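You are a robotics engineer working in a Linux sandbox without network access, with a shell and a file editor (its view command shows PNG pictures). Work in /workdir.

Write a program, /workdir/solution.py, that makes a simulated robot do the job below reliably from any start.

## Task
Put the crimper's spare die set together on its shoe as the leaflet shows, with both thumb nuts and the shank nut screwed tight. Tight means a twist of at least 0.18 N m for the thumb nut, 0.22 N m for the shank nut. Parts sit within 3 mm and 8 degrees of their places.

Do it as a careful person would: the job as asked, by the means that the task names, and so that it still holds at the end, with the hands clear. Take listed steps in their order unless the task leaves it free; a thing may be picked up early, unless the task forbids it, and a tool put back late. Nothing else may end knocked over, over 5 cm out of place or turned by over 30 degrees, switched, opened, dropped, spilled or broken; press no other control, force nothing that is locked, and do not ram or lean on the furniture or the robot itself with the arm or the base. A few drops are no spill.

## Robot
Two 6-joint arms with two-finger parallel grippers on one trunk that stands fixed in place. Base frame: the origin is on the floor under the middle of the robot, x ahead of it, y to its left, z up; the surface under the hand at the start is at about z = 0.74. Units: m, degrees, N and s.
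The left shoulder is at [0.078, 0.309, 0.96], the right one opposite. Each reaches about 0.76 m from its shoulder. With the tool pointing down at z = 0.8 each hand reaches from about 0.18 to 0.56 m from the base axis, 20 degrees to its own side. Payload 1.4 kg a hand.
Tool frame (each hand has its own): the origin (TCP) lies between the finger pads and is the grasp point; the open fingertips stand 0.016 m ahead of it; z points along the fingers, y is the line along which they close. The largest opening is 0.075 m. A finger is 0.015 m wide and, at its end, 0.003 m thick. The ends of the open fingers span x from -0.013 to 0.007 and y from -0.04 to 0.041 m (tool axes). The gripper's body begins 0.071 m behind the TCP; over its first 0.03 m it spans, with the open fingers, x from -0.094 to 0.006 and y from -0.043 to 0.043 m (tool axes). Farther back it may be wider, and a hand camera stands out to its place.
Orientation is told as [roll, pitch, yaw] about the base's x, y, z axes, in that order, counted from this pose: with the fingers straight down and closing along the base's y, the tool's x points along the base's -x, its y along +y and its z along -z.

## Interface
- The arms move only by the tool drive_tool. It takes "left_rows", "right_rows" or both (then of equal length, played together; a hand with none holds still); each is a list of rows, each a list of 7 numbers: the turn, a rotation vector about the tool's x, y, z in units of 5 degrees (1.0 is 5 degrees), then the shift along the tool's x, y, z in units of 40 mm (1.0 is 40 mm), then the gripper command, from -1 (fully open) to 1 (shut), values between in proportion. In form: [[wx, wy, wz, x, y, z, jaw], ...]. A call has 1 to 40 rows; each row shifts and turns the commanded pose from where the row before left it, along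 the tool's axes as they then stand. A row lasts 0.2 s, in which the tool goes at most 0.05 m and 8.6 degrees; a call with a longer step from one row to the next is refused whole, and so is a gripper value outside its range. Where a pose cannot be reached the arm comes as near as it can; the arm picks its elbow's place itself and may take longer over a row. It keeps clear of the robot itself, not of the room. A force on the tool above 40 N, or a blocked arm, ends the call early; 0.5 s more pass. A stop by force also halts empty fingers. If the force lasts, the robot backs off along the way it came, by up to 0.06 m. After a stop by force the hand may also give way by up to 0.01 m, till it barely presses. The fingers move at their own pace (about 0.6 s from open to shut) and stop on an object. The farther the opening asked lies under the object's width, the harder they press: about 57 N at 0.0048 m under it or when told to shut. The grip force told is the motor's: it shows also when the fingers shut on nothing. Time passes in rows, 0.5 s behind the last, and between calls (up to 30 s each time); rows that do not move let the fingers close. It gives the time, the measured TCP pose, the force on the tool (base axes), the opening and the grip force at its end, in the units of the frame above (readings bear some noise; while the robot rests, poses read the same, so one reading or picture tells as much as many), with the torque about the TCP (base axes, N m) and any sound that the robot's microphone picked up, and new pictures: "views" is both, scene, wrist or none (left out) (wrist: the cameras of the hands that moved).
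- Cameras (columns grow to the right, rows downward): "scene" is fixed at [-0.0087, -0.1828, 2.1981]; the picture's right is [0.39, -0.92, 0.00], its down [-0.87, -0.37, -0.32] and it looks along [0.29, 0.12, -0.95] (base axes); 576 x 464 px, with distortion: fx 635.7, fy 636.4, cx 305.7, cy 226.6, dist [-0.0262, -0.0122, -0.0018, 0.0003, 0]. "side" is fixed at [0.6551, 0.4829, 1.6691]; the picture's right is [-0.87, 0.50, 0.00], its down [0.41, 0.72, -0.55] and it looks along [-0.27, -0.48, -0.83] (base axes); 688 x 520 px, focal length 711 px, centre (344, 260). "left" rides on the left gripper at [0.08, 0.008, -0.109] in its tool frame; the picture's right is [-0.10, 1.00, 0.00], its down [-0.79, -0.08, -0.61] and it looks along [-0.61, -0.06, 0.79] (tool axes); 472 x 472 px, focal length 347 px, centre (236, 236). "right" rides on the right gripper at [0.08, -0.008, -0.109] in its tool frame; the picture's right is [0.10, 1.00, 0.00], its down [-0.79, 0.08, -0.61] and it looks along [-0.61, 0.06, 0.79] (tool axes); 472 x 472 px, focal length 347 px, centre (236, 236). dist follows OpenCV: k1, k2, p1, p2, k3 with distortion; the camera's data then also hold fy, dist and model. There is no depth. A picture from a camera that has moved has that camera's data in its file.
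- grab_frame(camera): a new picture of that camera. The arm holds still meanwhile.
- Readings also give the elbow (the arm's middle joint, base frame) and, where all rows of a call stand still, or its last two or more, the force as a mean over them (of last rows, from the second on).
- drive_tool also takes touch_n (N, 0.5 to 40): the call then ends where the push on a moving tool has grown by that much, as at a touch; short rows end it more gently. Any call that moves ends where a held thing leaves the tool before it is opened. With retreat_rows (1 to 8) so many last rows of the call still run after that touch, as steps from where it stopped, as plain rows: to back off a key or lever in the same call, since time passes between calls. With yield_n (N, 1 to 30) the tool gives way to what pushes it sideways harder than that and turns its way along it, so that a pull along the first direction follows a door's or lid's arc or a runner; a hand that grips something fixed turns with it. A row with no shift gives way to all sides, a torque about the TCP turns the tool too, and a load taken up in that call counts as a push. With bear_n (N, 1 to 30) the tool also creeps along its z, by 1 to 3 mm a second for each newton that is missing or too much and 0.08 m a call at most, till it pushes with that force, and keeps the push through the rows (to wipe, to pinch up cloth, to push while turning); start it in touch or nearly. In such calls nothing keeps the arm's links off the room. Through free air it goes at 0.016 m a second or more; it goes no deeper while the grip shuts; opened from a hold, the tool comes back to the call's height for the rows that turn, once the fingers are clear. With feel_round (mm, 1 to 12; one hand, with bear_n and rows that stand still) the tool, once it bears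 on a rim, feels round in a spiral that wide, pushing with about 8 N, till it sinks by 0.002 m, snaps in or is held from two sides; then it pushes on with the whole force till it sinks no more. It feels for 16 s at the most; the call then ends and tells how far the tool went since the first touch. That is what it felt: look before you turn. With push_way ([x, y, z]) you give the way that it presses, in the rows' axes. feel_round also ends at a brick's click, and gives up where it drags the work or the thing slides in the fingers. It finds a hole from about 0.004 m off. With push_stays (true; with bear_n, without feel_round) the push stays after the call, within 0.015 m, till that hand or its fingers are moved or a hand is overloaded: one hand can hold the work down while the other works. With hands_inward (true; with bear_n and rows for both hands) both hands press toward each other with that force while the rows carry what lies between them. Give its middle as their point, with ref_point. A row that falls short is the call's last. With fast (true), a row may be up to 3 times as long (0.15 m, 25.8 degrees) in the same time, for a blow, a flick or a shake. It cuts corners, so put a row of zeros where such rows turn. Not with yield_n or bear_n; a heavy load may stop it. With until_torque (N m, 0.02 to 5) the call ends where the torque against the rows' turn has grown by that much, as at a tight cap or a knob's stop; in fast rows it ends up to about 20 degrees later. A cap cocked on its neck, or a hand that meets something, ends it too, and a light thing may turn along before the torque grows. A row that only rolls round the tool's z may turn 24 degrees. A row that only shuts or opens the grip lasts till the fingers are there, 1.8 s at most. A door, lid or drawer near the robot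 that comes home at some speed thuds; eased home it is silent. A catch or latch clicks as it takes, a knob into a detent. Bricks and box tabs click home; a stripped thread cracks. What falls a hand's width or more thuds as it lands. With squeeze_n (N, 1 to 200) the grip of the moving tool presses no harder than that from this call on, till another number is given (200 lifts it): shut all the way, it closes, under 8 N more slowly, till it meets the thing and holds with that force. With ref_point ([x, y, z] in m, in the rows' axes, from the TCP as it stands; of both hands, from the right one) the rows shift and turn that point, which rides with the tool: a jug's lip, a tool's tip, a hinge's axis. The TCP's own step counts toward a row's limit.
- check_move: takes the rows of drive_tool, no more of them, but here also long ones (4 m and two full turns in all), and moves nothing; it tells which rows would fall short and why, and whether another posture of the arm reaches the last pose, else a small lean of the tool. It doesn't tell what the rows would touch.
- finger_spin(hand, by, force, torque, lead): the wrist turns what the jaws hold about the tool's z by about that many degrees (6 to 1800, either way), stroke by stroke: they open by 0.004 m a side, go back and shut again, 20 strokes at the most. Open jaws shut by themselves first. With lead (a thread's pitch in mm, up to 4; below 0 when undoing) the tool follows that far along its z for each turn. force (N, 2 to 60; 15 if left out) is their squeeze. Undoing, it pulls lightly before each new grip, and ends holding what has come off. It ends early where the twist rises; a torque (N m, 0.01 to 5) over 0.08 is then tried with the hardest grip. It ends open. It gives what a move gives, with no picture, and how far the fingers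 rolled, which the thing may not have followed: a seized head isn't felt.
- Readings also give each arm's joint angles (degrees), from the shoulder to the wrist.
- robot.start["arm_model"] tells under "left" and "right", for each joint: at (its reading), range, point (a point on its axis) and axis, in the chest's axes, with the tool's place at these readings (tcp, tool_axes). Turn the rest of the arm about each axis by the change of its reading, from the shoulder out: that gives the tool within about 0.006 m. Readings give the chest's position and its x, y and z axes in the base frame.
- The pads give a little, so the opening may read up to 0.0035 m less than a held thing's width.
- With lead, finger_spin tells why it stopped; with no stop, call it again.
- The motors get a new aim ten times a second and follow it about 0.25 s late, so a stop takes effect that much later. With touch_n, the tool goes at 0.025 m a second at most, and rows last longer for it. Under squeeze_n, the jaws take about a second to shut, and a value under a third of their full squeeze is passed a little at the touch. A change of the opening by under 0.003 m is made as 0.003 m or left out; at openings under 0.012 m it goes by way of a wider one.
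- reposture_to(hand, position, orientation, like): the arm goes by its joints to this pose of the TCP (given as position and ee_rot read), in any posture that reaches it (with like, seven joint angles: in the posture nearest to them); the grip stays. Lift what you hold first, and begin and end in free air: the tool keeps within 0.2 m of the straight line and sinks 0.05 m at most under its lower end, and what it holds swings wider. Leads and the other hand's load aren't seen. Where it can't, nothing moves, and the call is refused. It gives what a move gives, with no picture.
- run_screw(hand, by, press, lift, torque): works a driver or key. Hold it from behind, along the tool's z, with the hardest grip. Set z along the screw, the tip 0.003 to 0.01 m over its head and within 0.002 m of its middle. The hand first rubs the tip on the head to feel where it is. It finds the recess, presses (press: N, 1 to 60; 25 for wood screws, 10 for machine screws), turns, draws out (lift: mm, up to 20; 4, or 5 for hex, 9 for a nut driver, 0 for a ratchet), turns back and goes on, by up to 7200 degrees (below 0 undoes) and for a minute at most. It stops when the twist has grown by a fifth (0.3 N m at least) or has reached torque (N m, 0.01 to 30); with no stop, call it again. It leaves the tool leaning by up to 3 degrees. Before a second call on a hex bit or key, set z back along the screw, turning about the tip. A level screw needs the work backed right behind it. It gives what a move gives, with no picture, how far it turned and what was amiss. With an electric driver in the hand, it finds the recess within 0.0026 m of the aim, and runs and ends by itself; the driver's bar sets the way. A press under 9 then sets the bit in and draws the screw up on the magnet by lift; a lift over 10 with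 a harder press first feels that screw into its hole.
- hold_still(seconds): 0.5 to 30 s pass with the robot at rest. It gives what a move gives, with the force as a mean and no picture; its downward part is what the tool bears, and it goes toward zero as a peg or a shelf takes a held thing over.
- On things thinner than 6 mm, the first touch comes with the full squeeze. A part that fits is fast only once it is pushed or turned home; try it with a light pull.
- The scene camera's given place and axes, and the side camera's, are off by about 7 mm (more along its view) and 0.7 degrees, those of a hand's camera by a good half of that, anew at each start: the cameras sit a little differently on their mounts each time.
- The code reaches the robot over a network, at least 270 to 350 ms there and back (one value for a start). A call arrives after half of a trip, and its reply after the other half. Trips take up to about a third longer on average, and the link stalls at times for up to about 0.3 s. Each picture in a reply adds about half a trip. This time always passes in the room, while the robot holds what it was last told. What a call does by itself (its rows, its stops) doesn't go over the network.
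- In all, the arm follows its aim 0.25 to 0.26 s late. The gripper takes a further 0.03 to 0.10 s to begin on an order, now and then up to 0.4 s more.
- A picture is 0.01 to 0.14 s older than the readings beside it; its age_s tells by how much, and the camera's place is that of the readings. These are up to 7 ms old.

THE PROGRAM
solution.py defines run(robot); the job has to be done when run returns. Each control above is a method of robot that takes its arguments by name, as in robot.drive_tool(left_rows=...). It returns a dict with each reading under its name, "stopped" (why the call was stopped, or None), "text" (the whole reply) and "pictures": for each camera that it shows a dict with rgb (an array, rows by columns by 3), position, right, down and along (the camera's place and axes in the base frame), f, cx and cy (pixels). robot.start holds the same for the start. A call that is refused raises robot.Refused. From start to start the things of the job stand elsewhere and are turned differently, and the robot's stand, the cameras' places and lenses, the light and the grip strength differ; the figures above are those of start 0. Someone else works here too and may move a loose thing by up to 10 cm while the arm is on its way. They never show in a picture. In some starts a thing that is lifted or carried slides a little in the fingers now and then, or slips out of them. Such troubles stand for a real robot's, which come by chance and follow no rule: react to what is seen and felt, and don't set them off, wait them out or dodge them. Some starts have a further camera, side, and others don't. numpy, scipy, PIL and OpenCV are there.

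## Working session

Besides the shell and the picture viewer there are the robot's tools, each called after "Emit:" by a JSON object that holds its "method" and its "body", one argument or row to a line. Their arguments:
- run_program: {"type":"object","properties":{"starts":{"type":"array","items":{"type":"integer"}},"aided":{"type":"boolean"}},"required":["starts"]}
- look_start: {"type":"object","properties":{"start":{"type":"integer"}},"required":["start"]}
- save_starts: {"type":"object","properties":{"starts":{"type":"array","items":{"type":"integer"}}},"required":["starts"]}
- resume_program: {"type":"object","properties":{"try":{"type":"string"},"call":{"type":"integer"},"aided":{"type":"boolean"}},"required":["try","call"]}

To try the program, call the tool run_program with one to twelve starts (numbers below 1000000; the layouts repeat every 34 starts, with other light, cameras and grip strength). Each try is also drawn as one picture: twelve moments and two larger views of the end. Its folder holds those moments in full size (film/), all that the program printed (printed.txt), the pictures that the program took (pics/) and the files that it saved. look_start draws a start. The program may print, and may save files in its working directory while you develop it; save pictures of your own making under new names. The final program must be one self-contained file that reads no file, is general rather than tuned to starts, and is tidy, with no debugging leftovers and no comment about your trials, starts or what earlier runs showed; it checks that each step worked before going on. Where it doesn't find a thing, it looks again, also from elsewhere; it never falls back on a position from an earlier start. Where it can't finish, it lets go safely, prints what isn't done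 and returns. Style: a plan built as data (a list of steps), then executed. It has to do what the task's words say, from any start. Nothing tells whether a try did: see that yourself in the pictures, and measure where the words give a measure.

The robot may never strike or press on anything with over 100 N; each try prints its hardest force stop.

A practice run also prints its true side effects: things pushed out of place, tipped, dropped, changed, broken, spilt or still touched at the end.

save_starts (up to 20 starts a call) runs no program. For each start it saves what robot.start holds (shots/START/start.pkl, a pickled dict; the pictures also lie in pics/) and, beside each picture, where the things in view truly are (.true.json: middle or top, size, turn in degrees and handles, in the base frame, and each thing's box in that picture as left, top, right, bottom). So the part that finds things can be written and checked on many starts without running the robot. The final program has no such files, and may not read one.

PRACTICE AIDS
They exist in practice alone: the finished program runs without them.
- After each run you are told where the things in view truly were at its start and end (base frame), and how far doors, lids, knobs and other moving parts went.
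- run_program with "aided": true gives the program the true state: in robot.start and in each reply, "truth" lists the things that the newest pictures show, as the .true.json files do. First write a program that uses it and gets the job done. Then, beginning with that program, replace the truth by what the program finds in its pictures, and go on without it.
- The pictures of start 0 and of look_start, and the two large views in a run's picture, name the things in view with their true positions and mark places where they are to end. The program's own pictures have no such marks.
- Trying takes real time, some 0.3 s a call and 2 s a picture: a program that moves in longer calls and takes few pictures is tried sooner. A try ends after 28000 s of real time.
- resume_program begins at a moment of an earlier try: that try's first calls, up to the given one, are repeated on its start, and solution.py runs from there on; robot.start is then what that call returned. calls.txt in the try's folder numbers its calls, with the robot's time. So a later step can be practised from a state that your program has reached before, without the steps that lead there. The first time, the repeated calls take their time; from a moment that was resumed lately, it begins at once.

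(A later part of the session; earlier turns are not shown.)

```bash
cd /workdir && wc -l parts/*.py && cat parts/55_terrain.py parts/60_world.py
```

```text
   156 parts/10_geometry.py
   215 parts/20_shapes.py
   134 parts/25_kinds.py
   228 parts/30_pictures.py
   137 parts/40_estimate.py
   172 parts/50_arm.py
    94 parts/55_terrain.py
   138 parts/60_world.py
   242 parts/65_finder.py
   274 parts/70_planner.py
    63 parts/75_routes.py
   137 parts/78_scout.py
   234 parts/80_worker.py
   150 parts/85_screwing.py
   137 parts/90_plan.py
  2511 total


# ------------------------------------------------------------------ obstacles

def hand_points():
    """Points on the hand, as three sets: one finger at no opening, the rest of the hand, and a unit ball."""
    outside = [(-7, 3, 16), (7, 3, 16), (-14, 4, 8), (7, 4, 8), (-29, 6, -10), (7, 7, -10),
               (-50, 10, -32), (8, 16, -32), (-94, 14, -57), (9, 34, -57)]
    tip, root = ([(x, y, z) for x, thick, z in corners for y in (0, thick)] for corners in (outside[:6], outside[4:]))
    camera = [(x, y, z) for x, z in ((89, -100), (102, -121), (84, -136), (66, -114)) for y in (-23, 23)]
    body = (Shape(1).block((-98, 12), (-46, 46), (-100, -55)).round_solid(((36, -200), (36, -100)), -44)
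            .solid(camera).block((-20, 70), (-12, 12), (-135, -113)))
    ball = np.array([p for p in itertools.product((-1, 0, 1), repeat=3) if any(p)], float)
    return (np.vstack([Solid(tip).skin(4), Solid(root).skin(9)]), body.skin(16),
            ball / np.linalg.norm(ball, axis=1, keepdims=True))


FINGERTIP = 16
FINGER, HAND_BODY, BALL = hand_points()


def hand_at(opening):
    finger = FINGER + Y * opening / 2
    return np.vstack([finger, finger * (1, -1, 1), HAND_BODY])


OPEN_HAND = hand_at(Arm.OPEN)


class Terrain:
    """The height of everything on the table, mapped again with each of several margins around it."""

    CORNER, CELLS = np.array([0.0, -0.85]), (1050, 1700)
    MARGINS = (2, 3, 5, 8, 12, 20, 32)
    DECK_EDGE, DECK_GUARD, DECK_TOP = 0.15, 0.172, 0.885

    def __init__(self, things):
        heights = np.full(self.CELLS, TABLE, np.float32)
        heights[:int(self.DECK_EDGE / MM)] = self.DECK_TOP
        for thing in things:
            for solid in thing.shape.solids:
                self._draw(heights, solid, thing.pose)
        self.maps = []
        for grown in range(1, self.MARGINS[-1] + 1):
            brush = cv2.getStructuringElement(cv2.MORPH_CROSS if grown % 2 else cv2.MORPH_RECT, (3, 3))
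            heights = cv2.dilate(heights, brush)
            if grown in self.MARGINS:
                self.maps.append(heights)

    def _draw(self, heights, solid, T):
        cells = np.round((apply(T, solid.corners)[:, :2] - self.CORNER) / MM).astype(np.int32)
        low, high = np.maximum(cells.min(axis=0), 0), np.minimum(cells.max(axis=0) + 1, self.CELLS)
        if (high <= low).any():
            return
        mask = np.zeros(high - low, np.uint8)
        cv2.fillConvexPoly(mask, cv2.convexHull(np.ascontiguousarray((cells - low)[:, ::-1], np.int32)), 1)
        x, y = (np.mgrid[low[0]:high[0], low[1]:high[1]].T * MM + self.CORNER).T
        top = np.full(x.shape, apply(T, solid.corners)[:, 2].max())
        for a, b, c, d in solid.planes @ invert(T):
            if c > 0.3:
                top = np.minimum(top, -(a * x + b * y + d) / c)
        window = heights[low[0]:high[0], low[1]:high[1]]
        window[:] = np.maximum(window, top * mask)

    def _cells(self, points):
        return tuple(np.clip(np.round((points[:, :2] - self.CORNER) / MM), 0, np.array(self.CELLS) - 1).astype(int).T)

    def height(self, points, margin):
        """The highest ground within margin mm of each point."""
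        return self.maps[self.MARGINS.index(margin)][self._cells(points)]

    def clearance(self, points):
        """The widest margin (mm) that all these points keep."""
        rows, columns = self._cells(points)
        z = points[:, 2]
        for margin, heights in zip(self.MARGINS[::-1], self.maps[::-1]):
            near = z < heights[rows, columns] + margin * MM
            if not near.any():
                return margin
            rows, columns, z = rows[near], columns[near], z[near]
        return 0

    def guarded(self, arm, q):
        """Whether the robot, going by its own readings, would keep the hand from coming so near to its deck."""
        x, _, z = apply(forward(arm.side, arm.joints.reading_for(q)), OPEN_HAND).T
        return ((x < self.DECK_GUARD) & (z < self.DECK_TOP)).any()

    def room(self, arm, q, points, floor=0.0):
        """The clearance of an arm at q whose hand, with its load, is made of points and is to stay above floor."""
        T, joints, _ = chain(arm.side, q)
        if (points @ T[2, :3]).min() + T[2, 3] < floor or T[0, 3] < 0.4 and self.guarded(arm, q):
            return 0
        centres = [joints[4], joints[3], 0.7 * joints[3] + 0.3 * joints[2], 0.4 * joints[3] + 0.6 * joints[2]]
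        return self.clearance(np.vstack([apply(T, points)] + [centre + 0.045 * BALL for centre in centres]))


# ------------------------------------------------------------------ the world

class Thing(Frame):
    """A thing that was seen keeps its last pose when it is no longer known to be there."""

    def __init__(self, kind, T=np.eye(4)):
        super().__init__()
        self.kind, self.shape, self.T, self.match, self.seat = kind, kind.shape, T, None, None
        self.seen = self.known = self.given_up = False
        self.pushed = np.zeros(3)

    @property
    def middle(self):
        return apply(self.pose, self.kind.middle)


class World:
    """The things on the table, all placed in the shoe's frame, and the cameras that look at them."""

    SKIDS = (spread((0.05, 0.05, 0), (0, 0, 0.05)), spread((3, 3, 0), (0, 0, 3)))
    SHIFTS = (spread((0.08, 0.08, 0.05), 0.08), spread((3, 3, 1.5), (3, 3, 8)))
    SLIDES = (spread((0.3, 0.05, 0.3), (0.2, 0.4, 0.2)), spread((2.5, 0.1, 2.5), (1, 2, 1)), spread((6, 0.5, 6), (2, 5, 2)))

    def __init__(self, robot):
        self.robot, self.filter, self.arms, self.mishaps, self.phantoms = robot, Filter(), [], [], []
        self.arms.extend(Arm(robot, side, self.filter, self.arms) for side in ARM_BASE)
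        self.things = [self.filter.add(Thing(kind)) for kind in FIXTURES + PARTS]
        self.shoe = self.things[0]
        self.scene = self.filter.add(Frame())
        self.filter.attach(self.scene, None, axes_pose(robot.start["pictures"]["scene"]), spread(9, 0.7))

    def all(self, kind):
        return [thing for thing in self.things if thing.kind is kind]

    def known(self, kinds):
        return [thing for thing in self.things if thing.kind in kinds and thing.known]

    def missing(self, kinds):
        return [thing for thing in self.things if thing.kind in kinds and not thing.known]

    def loose(self):
        return [part for part in self.known(PARTS) if not part.seat]

    def terrain(self, without=(), more=()):
        left_out = [*without, *(arm.held for arm in self.arms)]
        return Terrain([thing for thing in self.things if thing.seen and thing not in left_out] + list(more))

    def misgiving(self, arm, T):
        """What it costs to bring the tool near to a pose in which something has gone wrong for this arm."""
        return sum(3 * np.exp(-np.sum(((T - U) / (0.8, 0.8, 0.8, 0.1)) ** 2)) for other, U in self.mishaps if other is arm)

    def disbelief(self, kind, middle):
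        """What is taken off a find where such finds have not stood a closer look before."""
        return 0.05 * sum(other is kind and length(place - middle) < 0.015 for other, place in self.phantoms)

    def put(self, thing, T, covariance):
        """Note that thing lies at T in the base frame."""
        parent = None if thing is self.shoe else self.shoe
        back = invert(parent.pose) if parent else np.eye(4)
        if thing.kind.round:
            spinless = np.eye(6) - np.outer(np.r_[0, 0, 0, T[:3, 2]], np.r_[0, 0, 0, T[:3, 2]])
            covariance = spinless @ covariance @ spinless
        self.filter.attach(thing, parent, back @ T, recast(covariance, back[:3, :3]))
        thing.seen, thing.known, thing.given_up = True, True, False

    def unsettle(self, part, height):
        """Allow for a part having moved within its play, and up or down by about height mm."""
        self.filter.loosen(part, spread((0.6, 0.6, height), (0.5, 0.5, 0 if part.kind.round else 0.5)))

    def in_front_of(self, shape, T, camera, besides=None):
        """The known things that may hide a shape at T from the camera, with their poses before it."""
        def cone(shape, T):
            corners = apply(T, shape.corners)
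            middle = corners.mean(axis=0)
            radius = np.linalg.norm(corners - middle, axis=1).max()
            return middle / length(middle), np.arcsin(min(1.0, radius / length(middle)))

        back, (way, angle), others = invert(camera.pose), cone(shape, T), []
        for thing in self.things:
            if thing.known and thing is not besides:
                other_way, other_angle = cone(thing.shape, back @ thing.pose)
                if np.arccos(np.clip(way @ other_way, -1, 1)) < angle + other_angle:
                    others.append((thing.shape, back @ thing.pose))
        return others

    def _slacks(self, thing):
        """How far a thing may have moved in its parent's frame since it was last seen, the likeliest first."""
        if thing is self.shoe:
            return [np.zeros((6, 6))]
        if thing.kind in FIXTURES:
            return self.SKIDS
        if thing.parent is self.shoe:
            shifts = self.SHIFTS[:1] if thing.seat else self.SHIFTS
            return [recast(shift, lever=-thing.T[:3, :3] @ thing.kind.middle) for shift in shifts]
        return [recast(slide, lever=thing.T[:3, 3] - Z * 0.01) for slide in self.SLIDES]

    def measure(self, thing, picture, camera):
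        """Fit a known thing in a picture and learn from that; one that plainly is not there is no longer known."""
        T, covariance = self.filter.expect(thing, camera)
        picture, others = picture.suited(thing.shape, T), self.in_front_of(thing.shape, T, camera, thing)
        shown, best = len(picture.visible(thing.shape, T, others)), None
        if shown < 20:
            return
        needed, wariness = (0.4, 0.02) if any(arm.held is thing for arm in self.arms) else (0.5, 0.0)
        for slack in self._slacks(thing):
            doubt = covariance + recast(slack, T[:3, :3] @ thing.T[:3, :3].T)
            match = picture.locate(thing.shape, T, doubt, others)
            surprise = gap(match.T, T) @ np.linalg.solve(doubt + spread(0.3, 0.3), gap(match.T, T))
            kept = picture.drawn(thing.shape, match.T).sum() / picture.drawn(thing.shape, T).sum()
            worth = match.support * min(1.0, 1.05 * kept, 1.1 * match.count / shown) - wariness * surprise
            if worth > needed and surprise < 30:
                thing.match, best, needed = match, slack, worth + 0.1
                if worth > 0.72:
                    break
            needed = max(needed, 0.5)
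        if thing.match:
            self.filter.loosen(thing, best)
            self.filter.update(thing, camera, thing.match)
        elif thing.parent is self.shoe and not thing.seat and T[2, 3] < 0.35:
            thing.known = shown < 0.6 * len(thing.shape.outline(invert(T)[:3, 3]))

    def look(self, arm):
        """Take a picture and measure everything known that it shows, the largest things first."""
        picture, back = arm.picture(), invert(arm.camera.pose)
        shown = {}
        for thing in self.things:
            thing.match = None
            if thing.known and thing.kind is not LEAFLET and length(apply(back, thing.middle)) < 0.5:
                shown[thing] = len(picture.visible(thing.shape, back @ thing.pose)) * thing.shape.spacing
        for thing in sorted(shown, key=lambda thing: -shown[thing] * (3 if thing is self.shoe else 1)):
            if shown[thing]:
                self.measure(thing, picture, arm.camera)
        return picture

    def overview(self):
        return Picture(self.robot.grab_frame(camera="scene")["pictures"]["scene"])
```

```bash
cd /workdir && cat parts/80_worker.py parts/90_plan.py
```

```text
# ------------------------------------------------------------------ handling

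class Worker(Scout):
    """Picks parts up and puts them down."""

    SWING = np.array([0.04, 0, 0, 0, 0.04, 0.06]) * DEG

    @staticmethod
    def rise(arm, mm, pace=0.4):
        """Go straight up as far as the arm reaches."""
        T = forward(arm.side, arm.wanted)
        path = (arm.solve(raised(T, height), 0) for height in np.linspace(0, mm, int(mm / 12) + 2)[1:])
        arm.move(list(itertools.takewhile(lambda q: q is not None, path)), pace)

    def glide(self, arm, target, within, sight):
        """Come down to target(), on a slant so that no joint has to turn back, and centre there."""
        def stage(above):
            return arm.reach(raised(target(), above)) - self.SWING * above

        arm.move([stage(20), stage(13)], 0.5, 0.6)
        sight()
        arm.move([stage(6)], 0.4, 0.5)
        arm.move([stage(0)], 0.4)
        sight()
        self.centre(arm, target, within)

    @staticmethod
    def centre(arm, target, within):
        for _ in range(4):
            miss = (apply(target(), arm.tip) - apply(arm.pose, arm.tip))[:2]
            if length(miss) < within * MM:
                break
            arm.inch(miss)

    @staticmethod
    def descend(arm, target, height):
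        """Bring the open fingers from height mm above target() down to it."""
        arm.move([arm.reach(backed(target(), each)) for each in np.linspace(height, 2, 3)[1:]], 0.4)
        for _ in range(4):
            left = gap(arm.pose, target())[2] / MM
            if abs(left) < 1.2:
                break
            arm.move([arm.reach(raised(forward(arm.side, arm.wanted), -np.clip(left, -3, 3)))], 0.4)

    def approach(self, part, hold, within):
        """Bring the hand down to a hold, guided by pictures; fingers that are shut may hide the part."""
        arm, world, planned = hold.arm, self.world, part.pose
        in_part = hold.turn @ hold.grip.T

        def target():
            return part.pose @ in_part

        def sight():
            world.look(arm)
            step = gap(part.pose, planned)
            if hold.opening and not part.match or length(step[:3]) > 15 * MM or length(step[3:]) > 12 * DEG:
                raise Trouble(f"the {part.kind.name} is not where it was")

        fingertips = apply(target(), hand_at(hold.opening))[:, 2].min()
        clear = (apply(part.pose, part.shape.corners)[:, 2].max() - fingertips) / MM + 3
        self.travel(arm, arm.reach(raised(backed(target(), clear), 30)))
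        arm.opening = hold.opening
        sight()
        self.glide(arm, lambda: backed(target(), clear), within, sight)
        self.descend(arm, target, clear)

    def pick(self, part, hold):
        self.approach(part, hold, min((hold.opening / MM - hold.grip.pinch.width) / 6, 1.5))
        part.T = part.T @ hold.turn
        self.grasp(hold.arm, part, hold.grip.pinch)
        self.rise(hold.arm, 40)
        self.check_hold(hold.arm)

    def shove(self, part):
        hold, part.pushed = Shover(self.world, part).best()
        dev('\nSHOVE', part.kind.name, hold.arm.side, part.middle * 1000, 'by', part.pushed / MM, 'cost', float(hold.cost))
        arm, arm.opening = hold.arm, hold.opening
        self.approach(part, hold, 1.0)
        start = forward(arm.side, arm.wanted)
        arm.move([arm.reach(shifted(*part.pushed * share) @ start) for share in np.linspace(0, 1, 6)[1:]], 0.2)
        self.world.put(part, shifted(*part.pushed) @ part.pose, spread(10, 10))
        self.rise(arm, 40)

    def turn_over(self, plate):
        turner = Turner(self.world, plate)
        swing = turner.swing(plate.pose)
        if not swing:
            return self.transfer(plate, turner.roomy_seat())
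        hold, path = swing
        arm = hold.arm
        dev('\nTURN', hold.arm.side, plate.middle * 1000, 'cost', float(hold.cost))
        self.approach(plate, hold, 1.5)
        plate.known = False
        arm.drive(arm.relax() + arm.pause() + arm.fingers(0.0) + arm.pause(6), squeeze_n=10)
        arm.move(path, 0.25)
        arm.drive(arm.fingers(hold.opening) + arm.pause(2))
        self.rise(arm, 40)

    def grasp(self, arm, part, pinch):
        """Shut the fingers on a part, which squares it up between them."""
        arm.pinch, spare = pinch, arm.opening
        arm.drive(arm.relax() + arm.pause() + arm.fingers(0.0) + arm.pause(2), squeeze_n=200)
        if not arm.gripping or arm.width / MM > pinch.width + 2:
            arm.drive(arm.fingers(spare) + arm.pause(2))
            raise Trouble(f"the {part.kind.name} is not between the fingers")
        T = invert(arm.pose) @ part.pose
        centre = np.array(pinch.centre) * MM
        across = np.cross(Y, np.cross(T[:3, 2], Y)) if pinch.round else Y
        now = T[:3, 2] if pinch.round else T[:3, :3] @ pinch.axis
        R = rotation(np.cross(now, across / length(across))) @ T[:3, :3]
        T = pose(R, apply(T, centre) * (1, 0, 1) - R @ centre)
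        self.world.filter.attach(part, arm.joints, T, recast(spread((0.8, 0.3, 0.8), (0.7, 1, 0.7)), lever=-R @ centre))
        arm.held = part

    def check_hold(self, arm):
        """Look how the part sits in the fingers."""
        for _ in range(2):
            if arm.gripping:
                self.world.look(arm)
                if arm.held.match:
                    return
        raise Trouble(f"the {arm.held.kind.name} has slipped")

    def release(self, arm, opening):
        part, rows = arm.held, arm.relax()
        self.world.put(part, part.pose, spread(1.5, 2))
        arm.held = None
        arm.drive(rows + arm.fingers(opening) + arm.pause(2))

    @staticmethod
    def stir(arm, T, radius, push):
        """Rows that circle once about T, pressing lightly."""
        angles = np.linspace(0, 2.5 * np.pi, 11)
        circle = [shifted(*(radius * MM * np.array([np.cos(a), np.sin(a)]))) @ T for a in angles] if radius else []
        return arm.rows([arm.reach(U) for U in [T, *circle, T]], 0.3, push) + arm.pause()

    def work_in(self, arm, target, lowest, radii):
        """Press the held part down to lowest mm above target(), stirring it where it sticks; gives its height."""
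        def height():
            return gap(arm.pose, target())[2] / MM

        for radius in radii:
            before = np.inf
            while lowest + 1 < height() < before - 1.5:
                before = height()
                arm.drive(self.stir(arm, raised(target(), max(before - 7, lowest - 3)), radius, 1.0))
                dev('in', radius, height())
        return height()

    def place(self, seat, hold):
        """Bring the held part over its seat and down into it, and let go."""
        arm, part = hold.arm, hold.arm.held
        planned = part.T[:3, 2]

        def target():
            return seat.pose @ hold.turn @ invert(part.T)

        def sight():
            self.check_hold(arm)
            if length(part.T[:3, 2] - planned) > 12 * DEG:
                raise Trouble(f"the {part.kind.name} has turned in the fingers")

        self.travel(arm, arm.reach(raised(target(), seat.entry + 27)))
        sight()
        for _ in range(4):
            self.glide(arm, lambda: raised(target(), seat.entry + 3.5), seat.play, sight)
            dev('over', gap(arm.pose, target()) / U6)
            height = self.work_in(arm, target, hold.drop, (0, 2, 3.5) if seat.entry else (0, 0))
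            if height < max(seat.sunk, hold.drop + 1):
                break
            arm.drive(arm.relax())
            self.rise(arm, seat.entry + 16 - height)
        else:
            raise Trouble(f"the {part.kind.name} does not go in")
        self.release(arm, hold.opening)
        doubt = spread((0.7, 0.7, 4), (1.5, 1.5, 3)) if seat.entry else spread((2, 2, 0.5), (0.5, 0.5, 3))
        self.world.put(part, seat.pose @ hold.turn, doubt)
        self.rise(arm, 40)
        self.world.look(arm)

    def transfer(self, part, goal, waiting=()):
        """Take a part to goal or to the next stop on its way there.

        If that cannot be, a part that hinders it is moved, or else it is looked at afresh and then pushed.
        """
        self.inspect(part, [])
        if part.kind is PLATE and part.pose[2, 2] < -0.5 and goal and goal.T[2, 2] > 0:
            return self.turn_over(part)
        planner = Planner(self.world, part)
        try:
            hold, seat = planner.first_transfer(goal)
        except Blocked:
            other = in_the_way(self.world, part, goal, (*waiting, part))
            if other:
                return self.transfer(other, None, (*waiting, part))
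            if not self.world.mishaps:
                self.shove(part)
            part.known, self.world.mishaps = False, []
            return
        dev_plan(self, part, hold, seat is goal)
        self.pick(part, hold)
        seat, hold = planner.placing(hold.arm, seat)
        dev_plan(self, part, hold, seat is goal)
        self.place(seat, hold)

    def set_down(self, arm):
        """Lower what the arm holds onto free table by touch, however it sits in the fingers."""
        part = arm.held
        seat, hold = Planner(self.world, part).placing(arm, None)
        T = seat.pose @ hold.turn @ invert(part.T)
        self.travel(arm, arm.reach(raised(T, 30)))
        self.work_in(arm, lambda: T, -10, (0, 0))
        self.release(arm, hold.opening)
        part.known = False

    def recover(self):
        """Get the hands empty and up, after whatever went wrong.

        Fingers that have lost a part may have shut on what it was to go over, and must not carry that off.
        """
        for arm in list(self.busy):
            arm.drive(arm.relax() + arm.pause())
            aloft = self.world.terrain().clearance(apply(arm.pose, Z[None] * FINGERTIP * MM)) > 3
            if arm.held and (arm.gripping or aloft and arm.width > 2 * MM):
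                self.set_down(arm)
            elif arm.held:
                below = arm.held.pose
                self.world.put(arm.held, raised(below, (TABLE - below[2, 3]) / MM), spread(30, 30))
                arm.held.known, arm.held = False, None
            if arm.opening < arm.width - 2 * MM:
                arm.drive(arm.fingers(arm.width + 12 * MM) + arm.pause(2))
            self.rise(arm, 40)


# ------------------------------------------------------------------ the job

@dataclass
class Step:
    """Seat a part at a point (mm) of the shoe or the plate, and screw it tight if a torque (N m) is given."""
    task: str
    part: Kind
    on: Kind
    at: tuple
    entry: float
    sunk: float
    drops: tuple = (0,)
    play: float = 1.0
    torque: float = 0.0

    @property
    def T(self):
        return shifted(*np.array(self.at) * MM)


SIDES = (("left", -1), ("right", 1))
PLAN = [
    Step("die block in its pocket", BLOCK, SHOE, (0, DIE_LINE, 18), entry=6, sunk=2.5, play=0.7),
    *(Step(f"clamp on the {side} stud", CLAMP, SHOE, (sign * STUD_OFFSET, DIE_LINE, 24), entry=19, sunk=12, drops=(0, 8))
      for side, sign in SIDES),
    *(Step(f"thumb nut tight on the {side} stud", THUMB_NUT, SHOE, (sign * STUD_OFFSET, DIE_LINE, 34),
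           entry=9, sunk=6.2, drops=(4.5,), torque=0.33) for side, sign in SIDES),
    Step("stop pin in the front hole", PIN, SHOE, (0, PIN_LINE, 11), entry=13, sunk=4, play=0.7),
    *(Step(f"pillar in the {side} hole", PILLAR, SHOE, (sign * PILLAR_OFFSET, DIE_LINE, 4), entry=20, sunk=4)
      for side, sign in SIDES),
    *(Step(f"spring over the {side} pillar", SPRING, SHOE, (sign * PILLAR_OFFSET, DIE_LINE, 24),
           entry=73, sunk=20, drops=(0, 10)) for side, sign in SIDES),
    Step("punch plate on the pillars", PLATE, SHOE, (0, DIE_LINE, 69), entry=28, sunk=6),
    Step("punch through the boss", PUNCH, PLATE, (0, 0, -17), entry=37, sunk=5),
    Step("shank nut tight on the boss", SHANK_NUT, PLATE, (0, 0, 12), entry=18, sunk=9, drops=(6,), torque=0.45),
]


class Fitter(Worker):
    """Carries out the steps of the plan."""

    TRIES = 16
    OVER_SHOE = Shape(9).block((-97, 97), (-43, 43), (SHOE_TOP, 150))
    upset = False

    def fetch_early(self):
        """Bring out a part that those before it in the plan would wall in; tells whether there is none."""
        world, ghosts, before = self.world, [], {}
        places = {SHOE: world.shoe.pose}
        for step in PLAN:
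            before[step.part] = list(ghosts)
            places[step.part] = places[step.on] @ step.T
            ghosts.append(Thing(step.part, places[step.part]))
        self.search()
        for part in world.loose():
            if length(part.middle - world.shoe.middle) < 0.2 and walled_in(world, part, before[part.kind]):
                self.transfer(part, None)
                return False
        return True

    def sits(self, part, seat, above):
        """Whether the part is down in its seat, at most above mm too high; in doubt it is looked at from other sides."""
        earlier = [arm.pose for arm in self.busy]
        for look in range(3):
            if look:
                self.world.unsettle(part, 3)
                self.inspect(part, earlier)
            aside, height, angle = part.kind.miss(part.pose, seat.pose)
            dev('sits', aside, height, angle)
            if aside > 6 or abs(height) > 15:
                break
            if part.match and -2.5 < height < above and angle < 7.5:
                return True
        return False

    def advance(self, step, seat):
        """Bring a step one move nearer to its end; tells whether it is done."""
        self.search(step.part, seat)
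        parts = [part for part in self.world.known([step.part]) if part.seat in (None, seat)]
        if not parts:
            raise Lost(f"the {step.part.name} is not to be found")
        part = min(parts, key=lambda part: length(part.middle - seat.pose[:3, 3]))
        for other in self.world.loose():
            if other is not part and self.OVER_SHOE.contains(apply(other.T, other.shape.points)).any():
                self.transfer(other, None)
                return False
        if not part.seat and not self.sits(part, seat, step.sunk + 2 if step.torque else 2.5):
            self.transfer(part, seat)
            return False
        if step.torque:
            Screwer(self, part, seat).tighten(step.torque)
            if not self.sits(part, seat, 2.5):
                raise Trouble(f"the {step.part.name} is tight but not down")
        part.seat = seat
        return True

    def carry_out(self, step):
        seat = Seat(self.world.all(step.on)[0], step.T, step.entry, step.sunk, step.drops, step.play)
        self.persist(step.task, partial(self.advance, step, seat))

    def persist(self, task, move):
        """Make move after move until the task is done, recovering from those that fail."""
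        trouble = Trouble("it does not come to an end")
        for _ in range(self.TRIES):
            try:
                if self.upset:
                    self.recover()
                    self.upset = False
                if move():
                    return
            except Lost:
                raise
            except (Trouble, self.world.robot.Refused) as error:
                self.upset, trouble = True, error
                self.world.mishaps += [(arm, arm.pose) for arm in self.busy]
                print(f"{task}: {error}")
        raise trouble


def run(robot):
    fitter, left = Fitter(robot), list(PLAN)
    try:
        fitter.survey()
        with suppress(Trouble, robot.Refused):
            fitter.persist("making room", fitter.fetch_early)
        while left:
            fitter.carry_out(left[0])
            print("done:", left.pop(0).task)
    except (Trouble, robot.Refused) as error:
        print(f"Stopped, because {error}.  Not done: {'; '.join(step.task for step in left)}.")
    try:
        fitter.recover()
        fitter.park()
    except (Trouble, robot.Refused) as error:
        print(f"The hands could not be put away, because {error}.")
```

```bash
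cd /workdir && cat parts/65_finder.py parts/78_scout.py
```

```text
# ------------------------------------------------------------------ finding things

@dataclass
class Find:
    """A thing fitted to a patch: score tells how much it explains, trust how well."""
    score: float
    trust: float
    kind: Kind
    T: np.ndarray
    covariance: np.ndarray
    match: Match


class Finder:
    """Tries the things that are not yet known on what is unexplained in one picture.

    With an effort of 1 it also thinks of parts that have fallen over or onto others, with 2 of those that lean.
    """

    BENCH = np.array([(0.15, -0.8), (1.0, 0.8)])

    def __init__(self, world, picture, camera, effort=0):
        self.world, self.picture, self.camera, self.effort = world, picture, camera, effort
        self.mat = np.zeros(picture.free.shape, np.uint8)
        points = cv2.findNonZero(cv2.erode(picture.colours["mat"].astype(np.uint8), np.ones((9, 9))))
        if points is not None:
            cv2.fillConvexPoly(self.mat, cv2.convexHull(points), 1)

    @cached_property
    def taken(self):
        """The pixels along the shoe's edges, which are no sign of a part."""
        return self.picture.drawn(SHOE.shape, invert(self.camera.pose) @ self.world.shoe.pose)

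    def ground(self):
        return self.world.terrain(without=self.world.missing(FIXTURES + PARTS))

    def coloured(self, kind):
        return np.any([self.picture.colours[name] for name in kind.colours], axis=0)

    def unexplained(self):
        """The pixels that are neither the mat nor a known thing; a large thing explains only its own colour."""
        picture, back = self.picture, invert(self.camera.pose)
        odd = picture.free & ~picture.colours["mat"]
        roofed = np.any([picture.silhouette(PLATE.shape, back @ plate.pose, -2)
                         for plate in self.world.known([PLATE]) if plate.seat], axis=0)
        for thing in self.world.known(FIXTURES + PARTS):
            shown = odd & picture.silhouette(thing.shape, back @ thing.pose, 3)
            if thing.kind not in (PLATE, PILLAR, PUNCH, SHANK_NUT):
                shown &= ~roofed
            if shown.any() and thing.kind in (HOLDER, BOARD, REST):
                shown &= np.linalg.norm(picture.tint - np.median(picture.tint[shown], axis=0), axis=2) < 0.17
            elif shown.any() and thing.kind in ((SHOE, *PARTS) if self.effort else (SHOE, PLATE)):
                shown &= self.coloured(thing.kind)
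                if thing.kind is SHOE and self.effort:
                    shown &= ~self.blots(back @ thing.pose)
            odd &= ~shown
        return odd

    def blots(self, T):
        """The pixels on the shoe's top that are much darker or brighter than the rest of it."""
        top, light = self.picture.silhouette(SHOE_FACE, T) & self.picture.free, self.picture.image[..., 1] + 6
        return top & (abs(np.log(light / np.median(light[top]))) > 0.22) if top.any() else top

    def point(self, pixel, z):
        """Where the sight line through a pixel comes down to height z."""
        eye, way = self.camera.pose[:3, 3], self.camera.pose[:3, :3] @ self.picture.ray(pixel)
        return eye + way * (z - eye[2]) / min(way[2], -0.05)

    def scale(self, pixel):
        """What a pixel spans on the table."""
        return length(self.point(pixel, TABLE + 0.01) - self.camera.pose[:3, 3]) / self.picture.focal[0]

    def patches(self, odd):
        """The middles of the unexplained patches on the bench, as (pixel, radius in m), the largest first."""
        depth = cv2.distanceTransform(cv2.morphologyEx(odd * self.mat, cv2.MORPH_CLOSE, np.ones((3, 3))), cv2.DIST_L2, 5)
        patches = []
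        while depth.max() >= 1.9:
            radius, pixel = cv2.minMaxLoc(depth)[1::2]
            point, scale = self.point(pixel, TABLE + 0.01), self.scale(pixel)
            if (self.BENCH[0] < point[:2]).all() and (point[:2] < self.BENCH[1]).all() and radius * scale > 3 * MM:
                patches.append((np.array(pixel), radius * scale))
            cv2.circle(depth, pixel, int(1.6 * radius + 0.008 / scale), 0, -1)
        return patches

    def levels(self, kind, pixel, middle, terrain):
        """The heights at which a thing whose middle is so far above its foot could stand, to show at pixel."""
        if kind is PLATE:
            return TABLE + np.array((6, 30, 55, 78, 97) if self.effort else (6,)) * MM
        heights = TABLE + np.arange(0, 100 if self.effort else 31, 6) * MM
        ground = terrain.height(np.array([self.point(pixel, height + middle) for height in heights]), 8)
        levels = [TABLE, *ground[abs(ground - heights) < 0.03].tolist()] if kind.pinches else [TABLE]
        return {round(level / 0.004): level for level in levels}.values()

    def guesses(self, kind, pixel, terrain):
        """Poses in which a thing of this kind could rest so that it shows at pixel, each with that rest's number."""
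        leanings = kind.leanings if self.effort > 1 and kind.pinches and self.world.missing([kind]) else []
        for number, rest in enumerate(kind.rests[:None if self.effort else kind.usual] + leanings):
            middle, upright = apply(rest, kind.middle)[2], abs(rest[2, 2]) > 0.95
            if kind is SHOE:
                yaws = range(-120, -60, 5)
            else:
                yaws = range(0, 180 if not kind.round else 1 if upright else 360, 10)
            for level, yaw in itertools.product(self.levels(kind, pixel, middle, terrain), yaws):
                yield shifted(*self.point(pixel, level + middle)[:2], level) @ turned(Z, yaw) @ rest, number

    def doubt(self, kind, T, leaning, terrain):
        """How far from T a thing may really be: on uneven ground it may lean."""
        if not kind.pinches:
            return spread((10, 10, 0.05), (0.02, 0.02, 4))
        if kind is PLATE:
            return recast(spread((8, 8, 6), (10, 5, 5)), T[:3, :3])
        if leaning:
            return spread((8, 8, 7), 10)
        corners = apply(T, kind.shape.corners)
        ground = terrain.height(np.vstack([corners, corners.mean(axis=0)]), 3)
        uneven = max(abs(ground - corners[:, 2].min())) > 2 * MM
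        squat = np.ptp(corners[:, 2]) < 1.5 * kind.radius
        lean = 12 if uneven and squat else 0.4 if abs(T[2, 2]) > 0.99 else 4
        return spread((8, 8, 7 if uneven else 1), (lean, lean, 6))

    def possible(self, kind, T, terrain):
        """Whether a thing at T would neither hover nor stick in something else."""
        points = apply(T, kind.shape.points)
        lowest = (points[:, 2].min() - TABLE) / MM
        hovering = (points[:, 2] - terrain.height(points, 3)).min() > (22 if kind is PLATE else 5) * MM
        sticking = any(thing.shape.contains(apply(invert(thing.pose), points), 7 * MM).any()
                       for thing in self.world.things if thing.known and kind.pinches)
        return lowest > -6 and not hovering and not sticking

    def judged(self, kind, T, rest, rough, odd, terrain):
        """A thing fitted near T and judged by its edges and by the patch it covers; None if it will not do."""
        picture, back, large = self.picture, invert(self.camera.pose), kind.large
        covariance = recast(self.doubt(kind, T, rest >= len(kind.rests), terrain), lever=-T[:3, :3] @ kind.middle)
        doubt = recast(covariance, back[:3, :3]) + (self.world.filter.haze(T, self.camera) if kind is SHOE else 0.0)
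        prior = (kind.shape, back @ T, doubt, self.world.in_front_of(kind.shape, back @ T, self.camera))
        match = picture.fit(*prior, rough.locate(*prior).T)
        framed = 0.2 if kind is LEAFLET else 0.5 if large else 0.85
        shown = 0 if large else 0.6 * len(picture.visible(kind.shape, match.T))
        if (match.count < max(40, shown) or picture.framed(kind.shape, match.T) < framed
                or kind is not SHOE and not self.possible(kind, self.camera.pose @ match.T, terrain)):
            return None
        pixel = length(apply(match.T, kind.middle)) / picture.focal[0] / MM
        inside = picture.silhouette(kind.shape, match.T) & picture.free
        around = picture.silhouette(kind.shape, match.T, int(7 / pixel) + 2) & ~picture.silhouette(kind.shape, match.T, 2)
        own = odd & self.coloured(kind)
        covered, left_over = own[inside].mean(), (own * self.mat)[around].mean() * (0.4 if kind.pinches else 0.1)
        bare = picture.colours["mat"][inside].mean() * (0.2 if kind.shiny else 1)
        borrowed = 0 if large or "grey" not in kind.colours else self.taken[picture.drawn(kind.shape, match.T)].mean()
        rarity = 0.04 * (rest >= kind.usual) + 0.03 * (rest >= len(kind.rests))
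        trust = (match.support - left_over - rarity - 0.5 * max(0, bare - 0.2)
                 - 2.5 * max(0, 0.27 - covered) - 0.6 * max(0, borrowed - 0.1)
                 - self.world.disbelief(kind, apply(self.camera.pose @ match.T, kind.middle)))
        score = (trust - 0.42) * match.count * min(kind.shape.spacing, 4) + (covered - bare) * inside.sum() * pixel ** 2 / 15
        return Find(score, trust, kind, T, covariance, match)

    def tried(self, kind, pixel, odd, terrain):
        """The best fits of one kind of thing near a pixel, begun in a picture so small that few guesses will do."""
        rough, size, back = self.picture, kind.radius / self.scale(pixel), invert(self.camera.pose)
        reward = (odd & self.coloured(kind)) - (0.2 if kind.shiny else 1.0) * self.picture.colours["mat"]
        while size > 34:
            rough, size, reward = rough.halved, size / 2, halve(reward)
        reward = (reward * 3 / size ** 2).astype(np.float32)
        slid = sorted((rough.slide(kind.shape, back @ T, int(0.8 * size) + 3, (), reward) + (T, rest)
                       for T, rest in self.guesses(kind, pixel, terrain)), key=lambda entry: -entry[0])
        others = {}
        for entry in slid[2:]:
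            others.setdefault(max(entry[3], kind.usual - 1), entry)
        usual = [others.pop(kind.usual - 1)] if kind.usual - 1 in others else []
        for _, moved, guess, rest in slid[:2] + usual + list(others.values())[:6 if kind.large else 2]:
            place = apply(guess, kind.middle)
            T = shifted(*(self.point(self.picture.project(apply(moved, kind.middle)), place[2]) - place)) @ guess
            yield self.judged(kind, T, rest, rough, odd, terrain)

    def best(self, kinds, pixel, radius, odd, terrain):
        """The thing that best explains a patch."""
        disc = odd & (np.linalg.norm(np.indices(odd.shape).T - pixel[::-1], axis=2).T < radius / self.scale(pixel) + 3)
        kinds = [kind for kind in dict.fromkeys(kinds)
                 if self.coloured(kind)[disc].mean() > 0.3 and (0.1 if kind.large else 0.06) < radius / kind.radius < 1.1
                 and (kind.large or self.scale(pixel) < 1.1 * MM)]
        finds = [find for kind in kinds if self.world.missing(kinds) for find in self.tried(kind, pixel, odd, terrain) if find]
        return max(finds, key=lambda find: find.score, default=None)

    def note(self, thing, T, covariance, match):
        self.world.put(thing, T, covariance)
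        self.world.filter.update(thing, self.camera, match)
        thing.match = match

    def discover_leaflet(self):
        """Try the leaflet all over the bench behind the shoe: its face has to hide the mat, and its foot to stand on it."""
        picture, back = self.picture, invert(self.camera.pose)

        def on_mat(T, points):
            pixels = picture.project(apply(back @ T, points))
            u, v = np.round(pixels[picture.shows(pixels)]).astype(int).T
            return 0.5 + (picture.colours["mat"][v, u] - 0.5).sum() / len(points)

        grid = itertools.product(range(-200, 201, 20), range(60, 300, 15), range(-16, 17, 4))
        places = sorted((self.world.shoe.pose @ shifted(x * MM, y * MM) @ turned(Z, yaw) for x, y, yaw in grid),
                        key=lambda T: on_mat(T, LEAFLET_FACE) - on_mat(T, LEAFLET_FOOT))
        odd, terrain = self.unexplained(), self.ground()
        finds = [self.judged(LEAFLET, T, 0, picture.halved, odd, terrain) for T in places[:6]]
        find = max(filter(None, finds), key=lambda find: find.score, default=None)
        if find: dev_find(self, find, True, 0.4)
        if find and find.trust > 0.4:
            self.note(self.world.all(LEAFLET)[0], find.T, find.covariance, find.match)

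    def discover_at(self, kind, T):
        """Try a missing part just where it is likely to be; there it need not show as a patch."""
        world, back, doubt = self.world, invert(self.camera.pose), spread((3, 3, 2), 0.4)
        middle, U = apply(T, kind.middle), back @ T
        vacant = all(length(other.middle - middle) > 0.015 for other in world.known([kind]))
        if vacant and world.missing([kind]) and U[2, 3] < 0.4:
            match = self.picture.suited(kind.shape, U).locate(kind.shape, U, recast(doubt, back[:3, :3]),
                                                              world.in_front_of(kind.shape, U, self.camera))
            if (match.count > 70 and match.support - world.disbelief(kind, middle) > 0.62
                    and self.picture.framed(kind.shape, match.T) > 0.75):
                dev_find(self, Find(0, match.support, kind, T, doubt, match), True, 0)
                self.note(world.missing([kind])[0], T, doubt, match)

    def discover(self, kinds, trust):
        """Note the missing things of these kinds that fit with at least this trust."""
        if not self.world.missing(kinds):
            return
        odd, terrain = self.unexplained(), self.ground()
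        for pixel, radius in self.patches(odd):
            missing = self.world.missing(kinds)
            find = missing and odd[pixel[1], pixel[0]] and self.best(kinds, pixel, radius, odd, terrain)
            thing = find and next((thing for thing in missing if thing.kind is find.kind), None)
            if find: dev_find(self, find, thing, trust)
            if thing and find.trust > trust:
                self.note(thing, find.T, find.covariance, find.match)
                odd, terrain = self.unexplained(), self.ground()

    def discover_large(self):
        for kinds, trust in (((HOLDER, BOARD, CARTON), 0.7), ((HOLDER, BOARD, CARTON), 0.55), ((PLATE,), 0.6), ((REST,), 0.57)):
            self.discover([thing.kind for thing in self.world.missing(kinds)], trust)

    def leads(self):
        """The places of the small patches that are left unexplained."""
        return [self.point(pixel, TABLE + 0.015) for pixel, radius in self.patches(self.unexplained()) if radius < 0.08]


class Scout:
    """Moves the arms about and looks for things."""

    NEAR = (0.2, 0.25, 0.31, 0.38, 0.45)

    def __init__(self, robot):
        self.world = World(robot)
        self.busy, self.margin = list(self.world.arms), 32

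    @property
    def floor(self):
        """An empty hand travels above the parts, in case one of them is not where it was."""
        return TABLE + (0.12 if self.world.missing(PARTS) else 0.055)

    def follow(self, arm, q):
        if not arm.held:
            arm.make_sure()
        arm.trim = np.zeros(6)
        arm.move(route(arm, self.world.terrain(), q, self.margin, 0.0 if arm.held else self.floor))

    def park(self, besides=None):
        for arm in [arm for arm in self.busy if arm is not besides]:
            self.follow(arm, np.array([80 if arm.side == "left" else -80, 0, 100, 76, 0, 0]) * DEG)
            self.busy.remove(arm)

    def travel(self, arm, q):
        """Go to q through free air, with the other arm out of the way."""
        self.park(besides=arm)
        self.busy = [arm]
        self.follow(arm, q)

    def view(self, target, arms=None, distances=NEAR, avoid=()):
        """Look at a point from close by; gives the finder for that picture and the tool's pose."""
        arm, q = viewpoint(self.world.terrain(), target, arms or self.world.arms, distances, self.margin, self.floor, avoid)
        self.travel(arm, q)
        if arm.opening < Arm.OPEN:
            arm.drive(arm.fingers(Arm.OPEN) + arm.pause(3))
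        return Finder(self.world, self.world.look(arm), arm.camera), arm.pose

    def lookouts(self):
        """Finders for pictures of the whole bench: from the scene camera, then from each raised hand."""
        self.park()
        yield Finder(self.world, self.world.overview(), self.world.scene)
        for arm, (tilt, height) in itertools.product(self.world.arms, ((10, 0.97), (25, 1.04))):
            inward = -1 if arm.side == "left" else 1
            self.travel(arm, arm.reach(pose(tool_axes(25 * inward, tilt), (0.32, -0.12 * inward, height))))
            yield Finder(self.world, arm.picture(), arm.camera)

    def survey(self):
        """Find the shoe and what else is fixed, and let each arm learn its errors on the shoe."""
        world = self.world
        for finder in self.lookouts():
            finder.discover([SHOE], 0.6)
            if world.shoe.known:
                finder.discover_leaflet()
            if not world.missing([SHOE, LEAFLET]):
                finder.discover_large()
                break
        else:
            raise Trouble(f"the {world.missing(FIXTURES)[0].kind.name} is not to be seen")
        for arm in world.arms:
            earlier = []
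            while len(earlier) < 2 or len(earlier) < 5 and not (arm.calibrated and world.shoe.match):
                earlier.append(self.view(world.shoe.middle, [arm], self.NEAR[1 if earlier else 2:], earlier)[1])
            if not (arm.calibrated and world.shoe.match):
                raise Trouble(f"the {arm.side} hand's camera does not make out the shoe")
        self.margin = 20

    def places_to_search(self, effort):
        """Where the missing parts were, what the scene camera cannot explain, and at last the whole bench."""
        world = self.world
        yield from [thing.middle for thing in world.missing(PARTS) if thing.seen]
        self.park()
        leads = Finder(world, world.overview(), world.scene, effort).leads()
        yield from sorted(leads, key=lambda place: place[1])
        yield from [holder.middle + 0.04 * Z for holder in world.known([HOLDER]) if world.missing([PILLAR])]
        if effort > 1:
            for x, y in itertools.product(np.arange(-0.6, 0.61, 0.12), np.arange(-0.15, 0.3, 0.1)):
                yield apply(world.shoe.pose, np.array([x, y, 0.015]))

    def explained(self, place):
        return any(np.linalg.norm((apply(thing.pose, thing.shape.points) - place)[:, :2], axis=1).min() < 5 * MM
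                   for thing in self.world.known([REST, *PARTS]))

    def likely_poses(self, needed, seat):
        """Where missing parts were, the holder's holes for pillars, and the seat for one that slipped over it."""
        world = self.world
        yield from [(part.kind, part.pose) for part in world.missing(PARTS) if part.seen]
        for holder, x, y in itertools.product(world.known([HOLDER]), (-45, 45), (-40, 40)):
            yield PILLAR, holder.pose @ shifted(x * MM, y * MM, 8 * MM)
        if seat:
            yield needed, seat.pose

    def search(self, needed=None, seat=None):
        """Look about until every part is known, from new sides and less strictly in each round.

        A part that cannot be found is not looked for again until its kind is needed.
        """
        world, earlier = self.world, []

        def sought():
            return [part for part in world.missing(PARTS) if part.kind is needed or not part.given_up]

        for effort, trust in enumerate((0.6, 0.55, 0.51)):
            looked, places = [], self.places_to_search(effort)
            while sought() and (place := next(places, None)) is not None:
                if effort == 0 and self.explained(place) or any(length(place - other) < 0.03 for other in looked):
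                    continue
                looked.append(place)
                try:
                    finder, tool = self.view(place, avoid=[T for where, T in earlier if length(where - place) < 0.05])
                except Trouble:
                    continue
                earlier.append((place, tool))
                finder.effort = effort + any(part.seen for part in sought())
                finder.discover_large()
                for kind, T in self.likely_poses(needed, seat):
                    finder.discover_at(kind, T)
                finder.discover(PARTS, trust)
        for part in sought():
            part.given_up = True

    def inspect(self, part, earlier):
        """Make sure of a part from close by, unlike from the poses in earlier, which this adds to.

        A loose part that fits poorly is forgotten, to be found afresh.
        """
        for needed in (0.58, 0.54, 0.5):
            if part.known:
                earlier.append(self.view(part.middle, avoid=earlier)[1])
                if part.match and part.match.support > needed:
                    return
        part.known = bool(part.seat)
        self.world.phantoms.append((part.kind, part.middle))
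        raise Trouble(f"the {part.kind.name} is not where it was")
```

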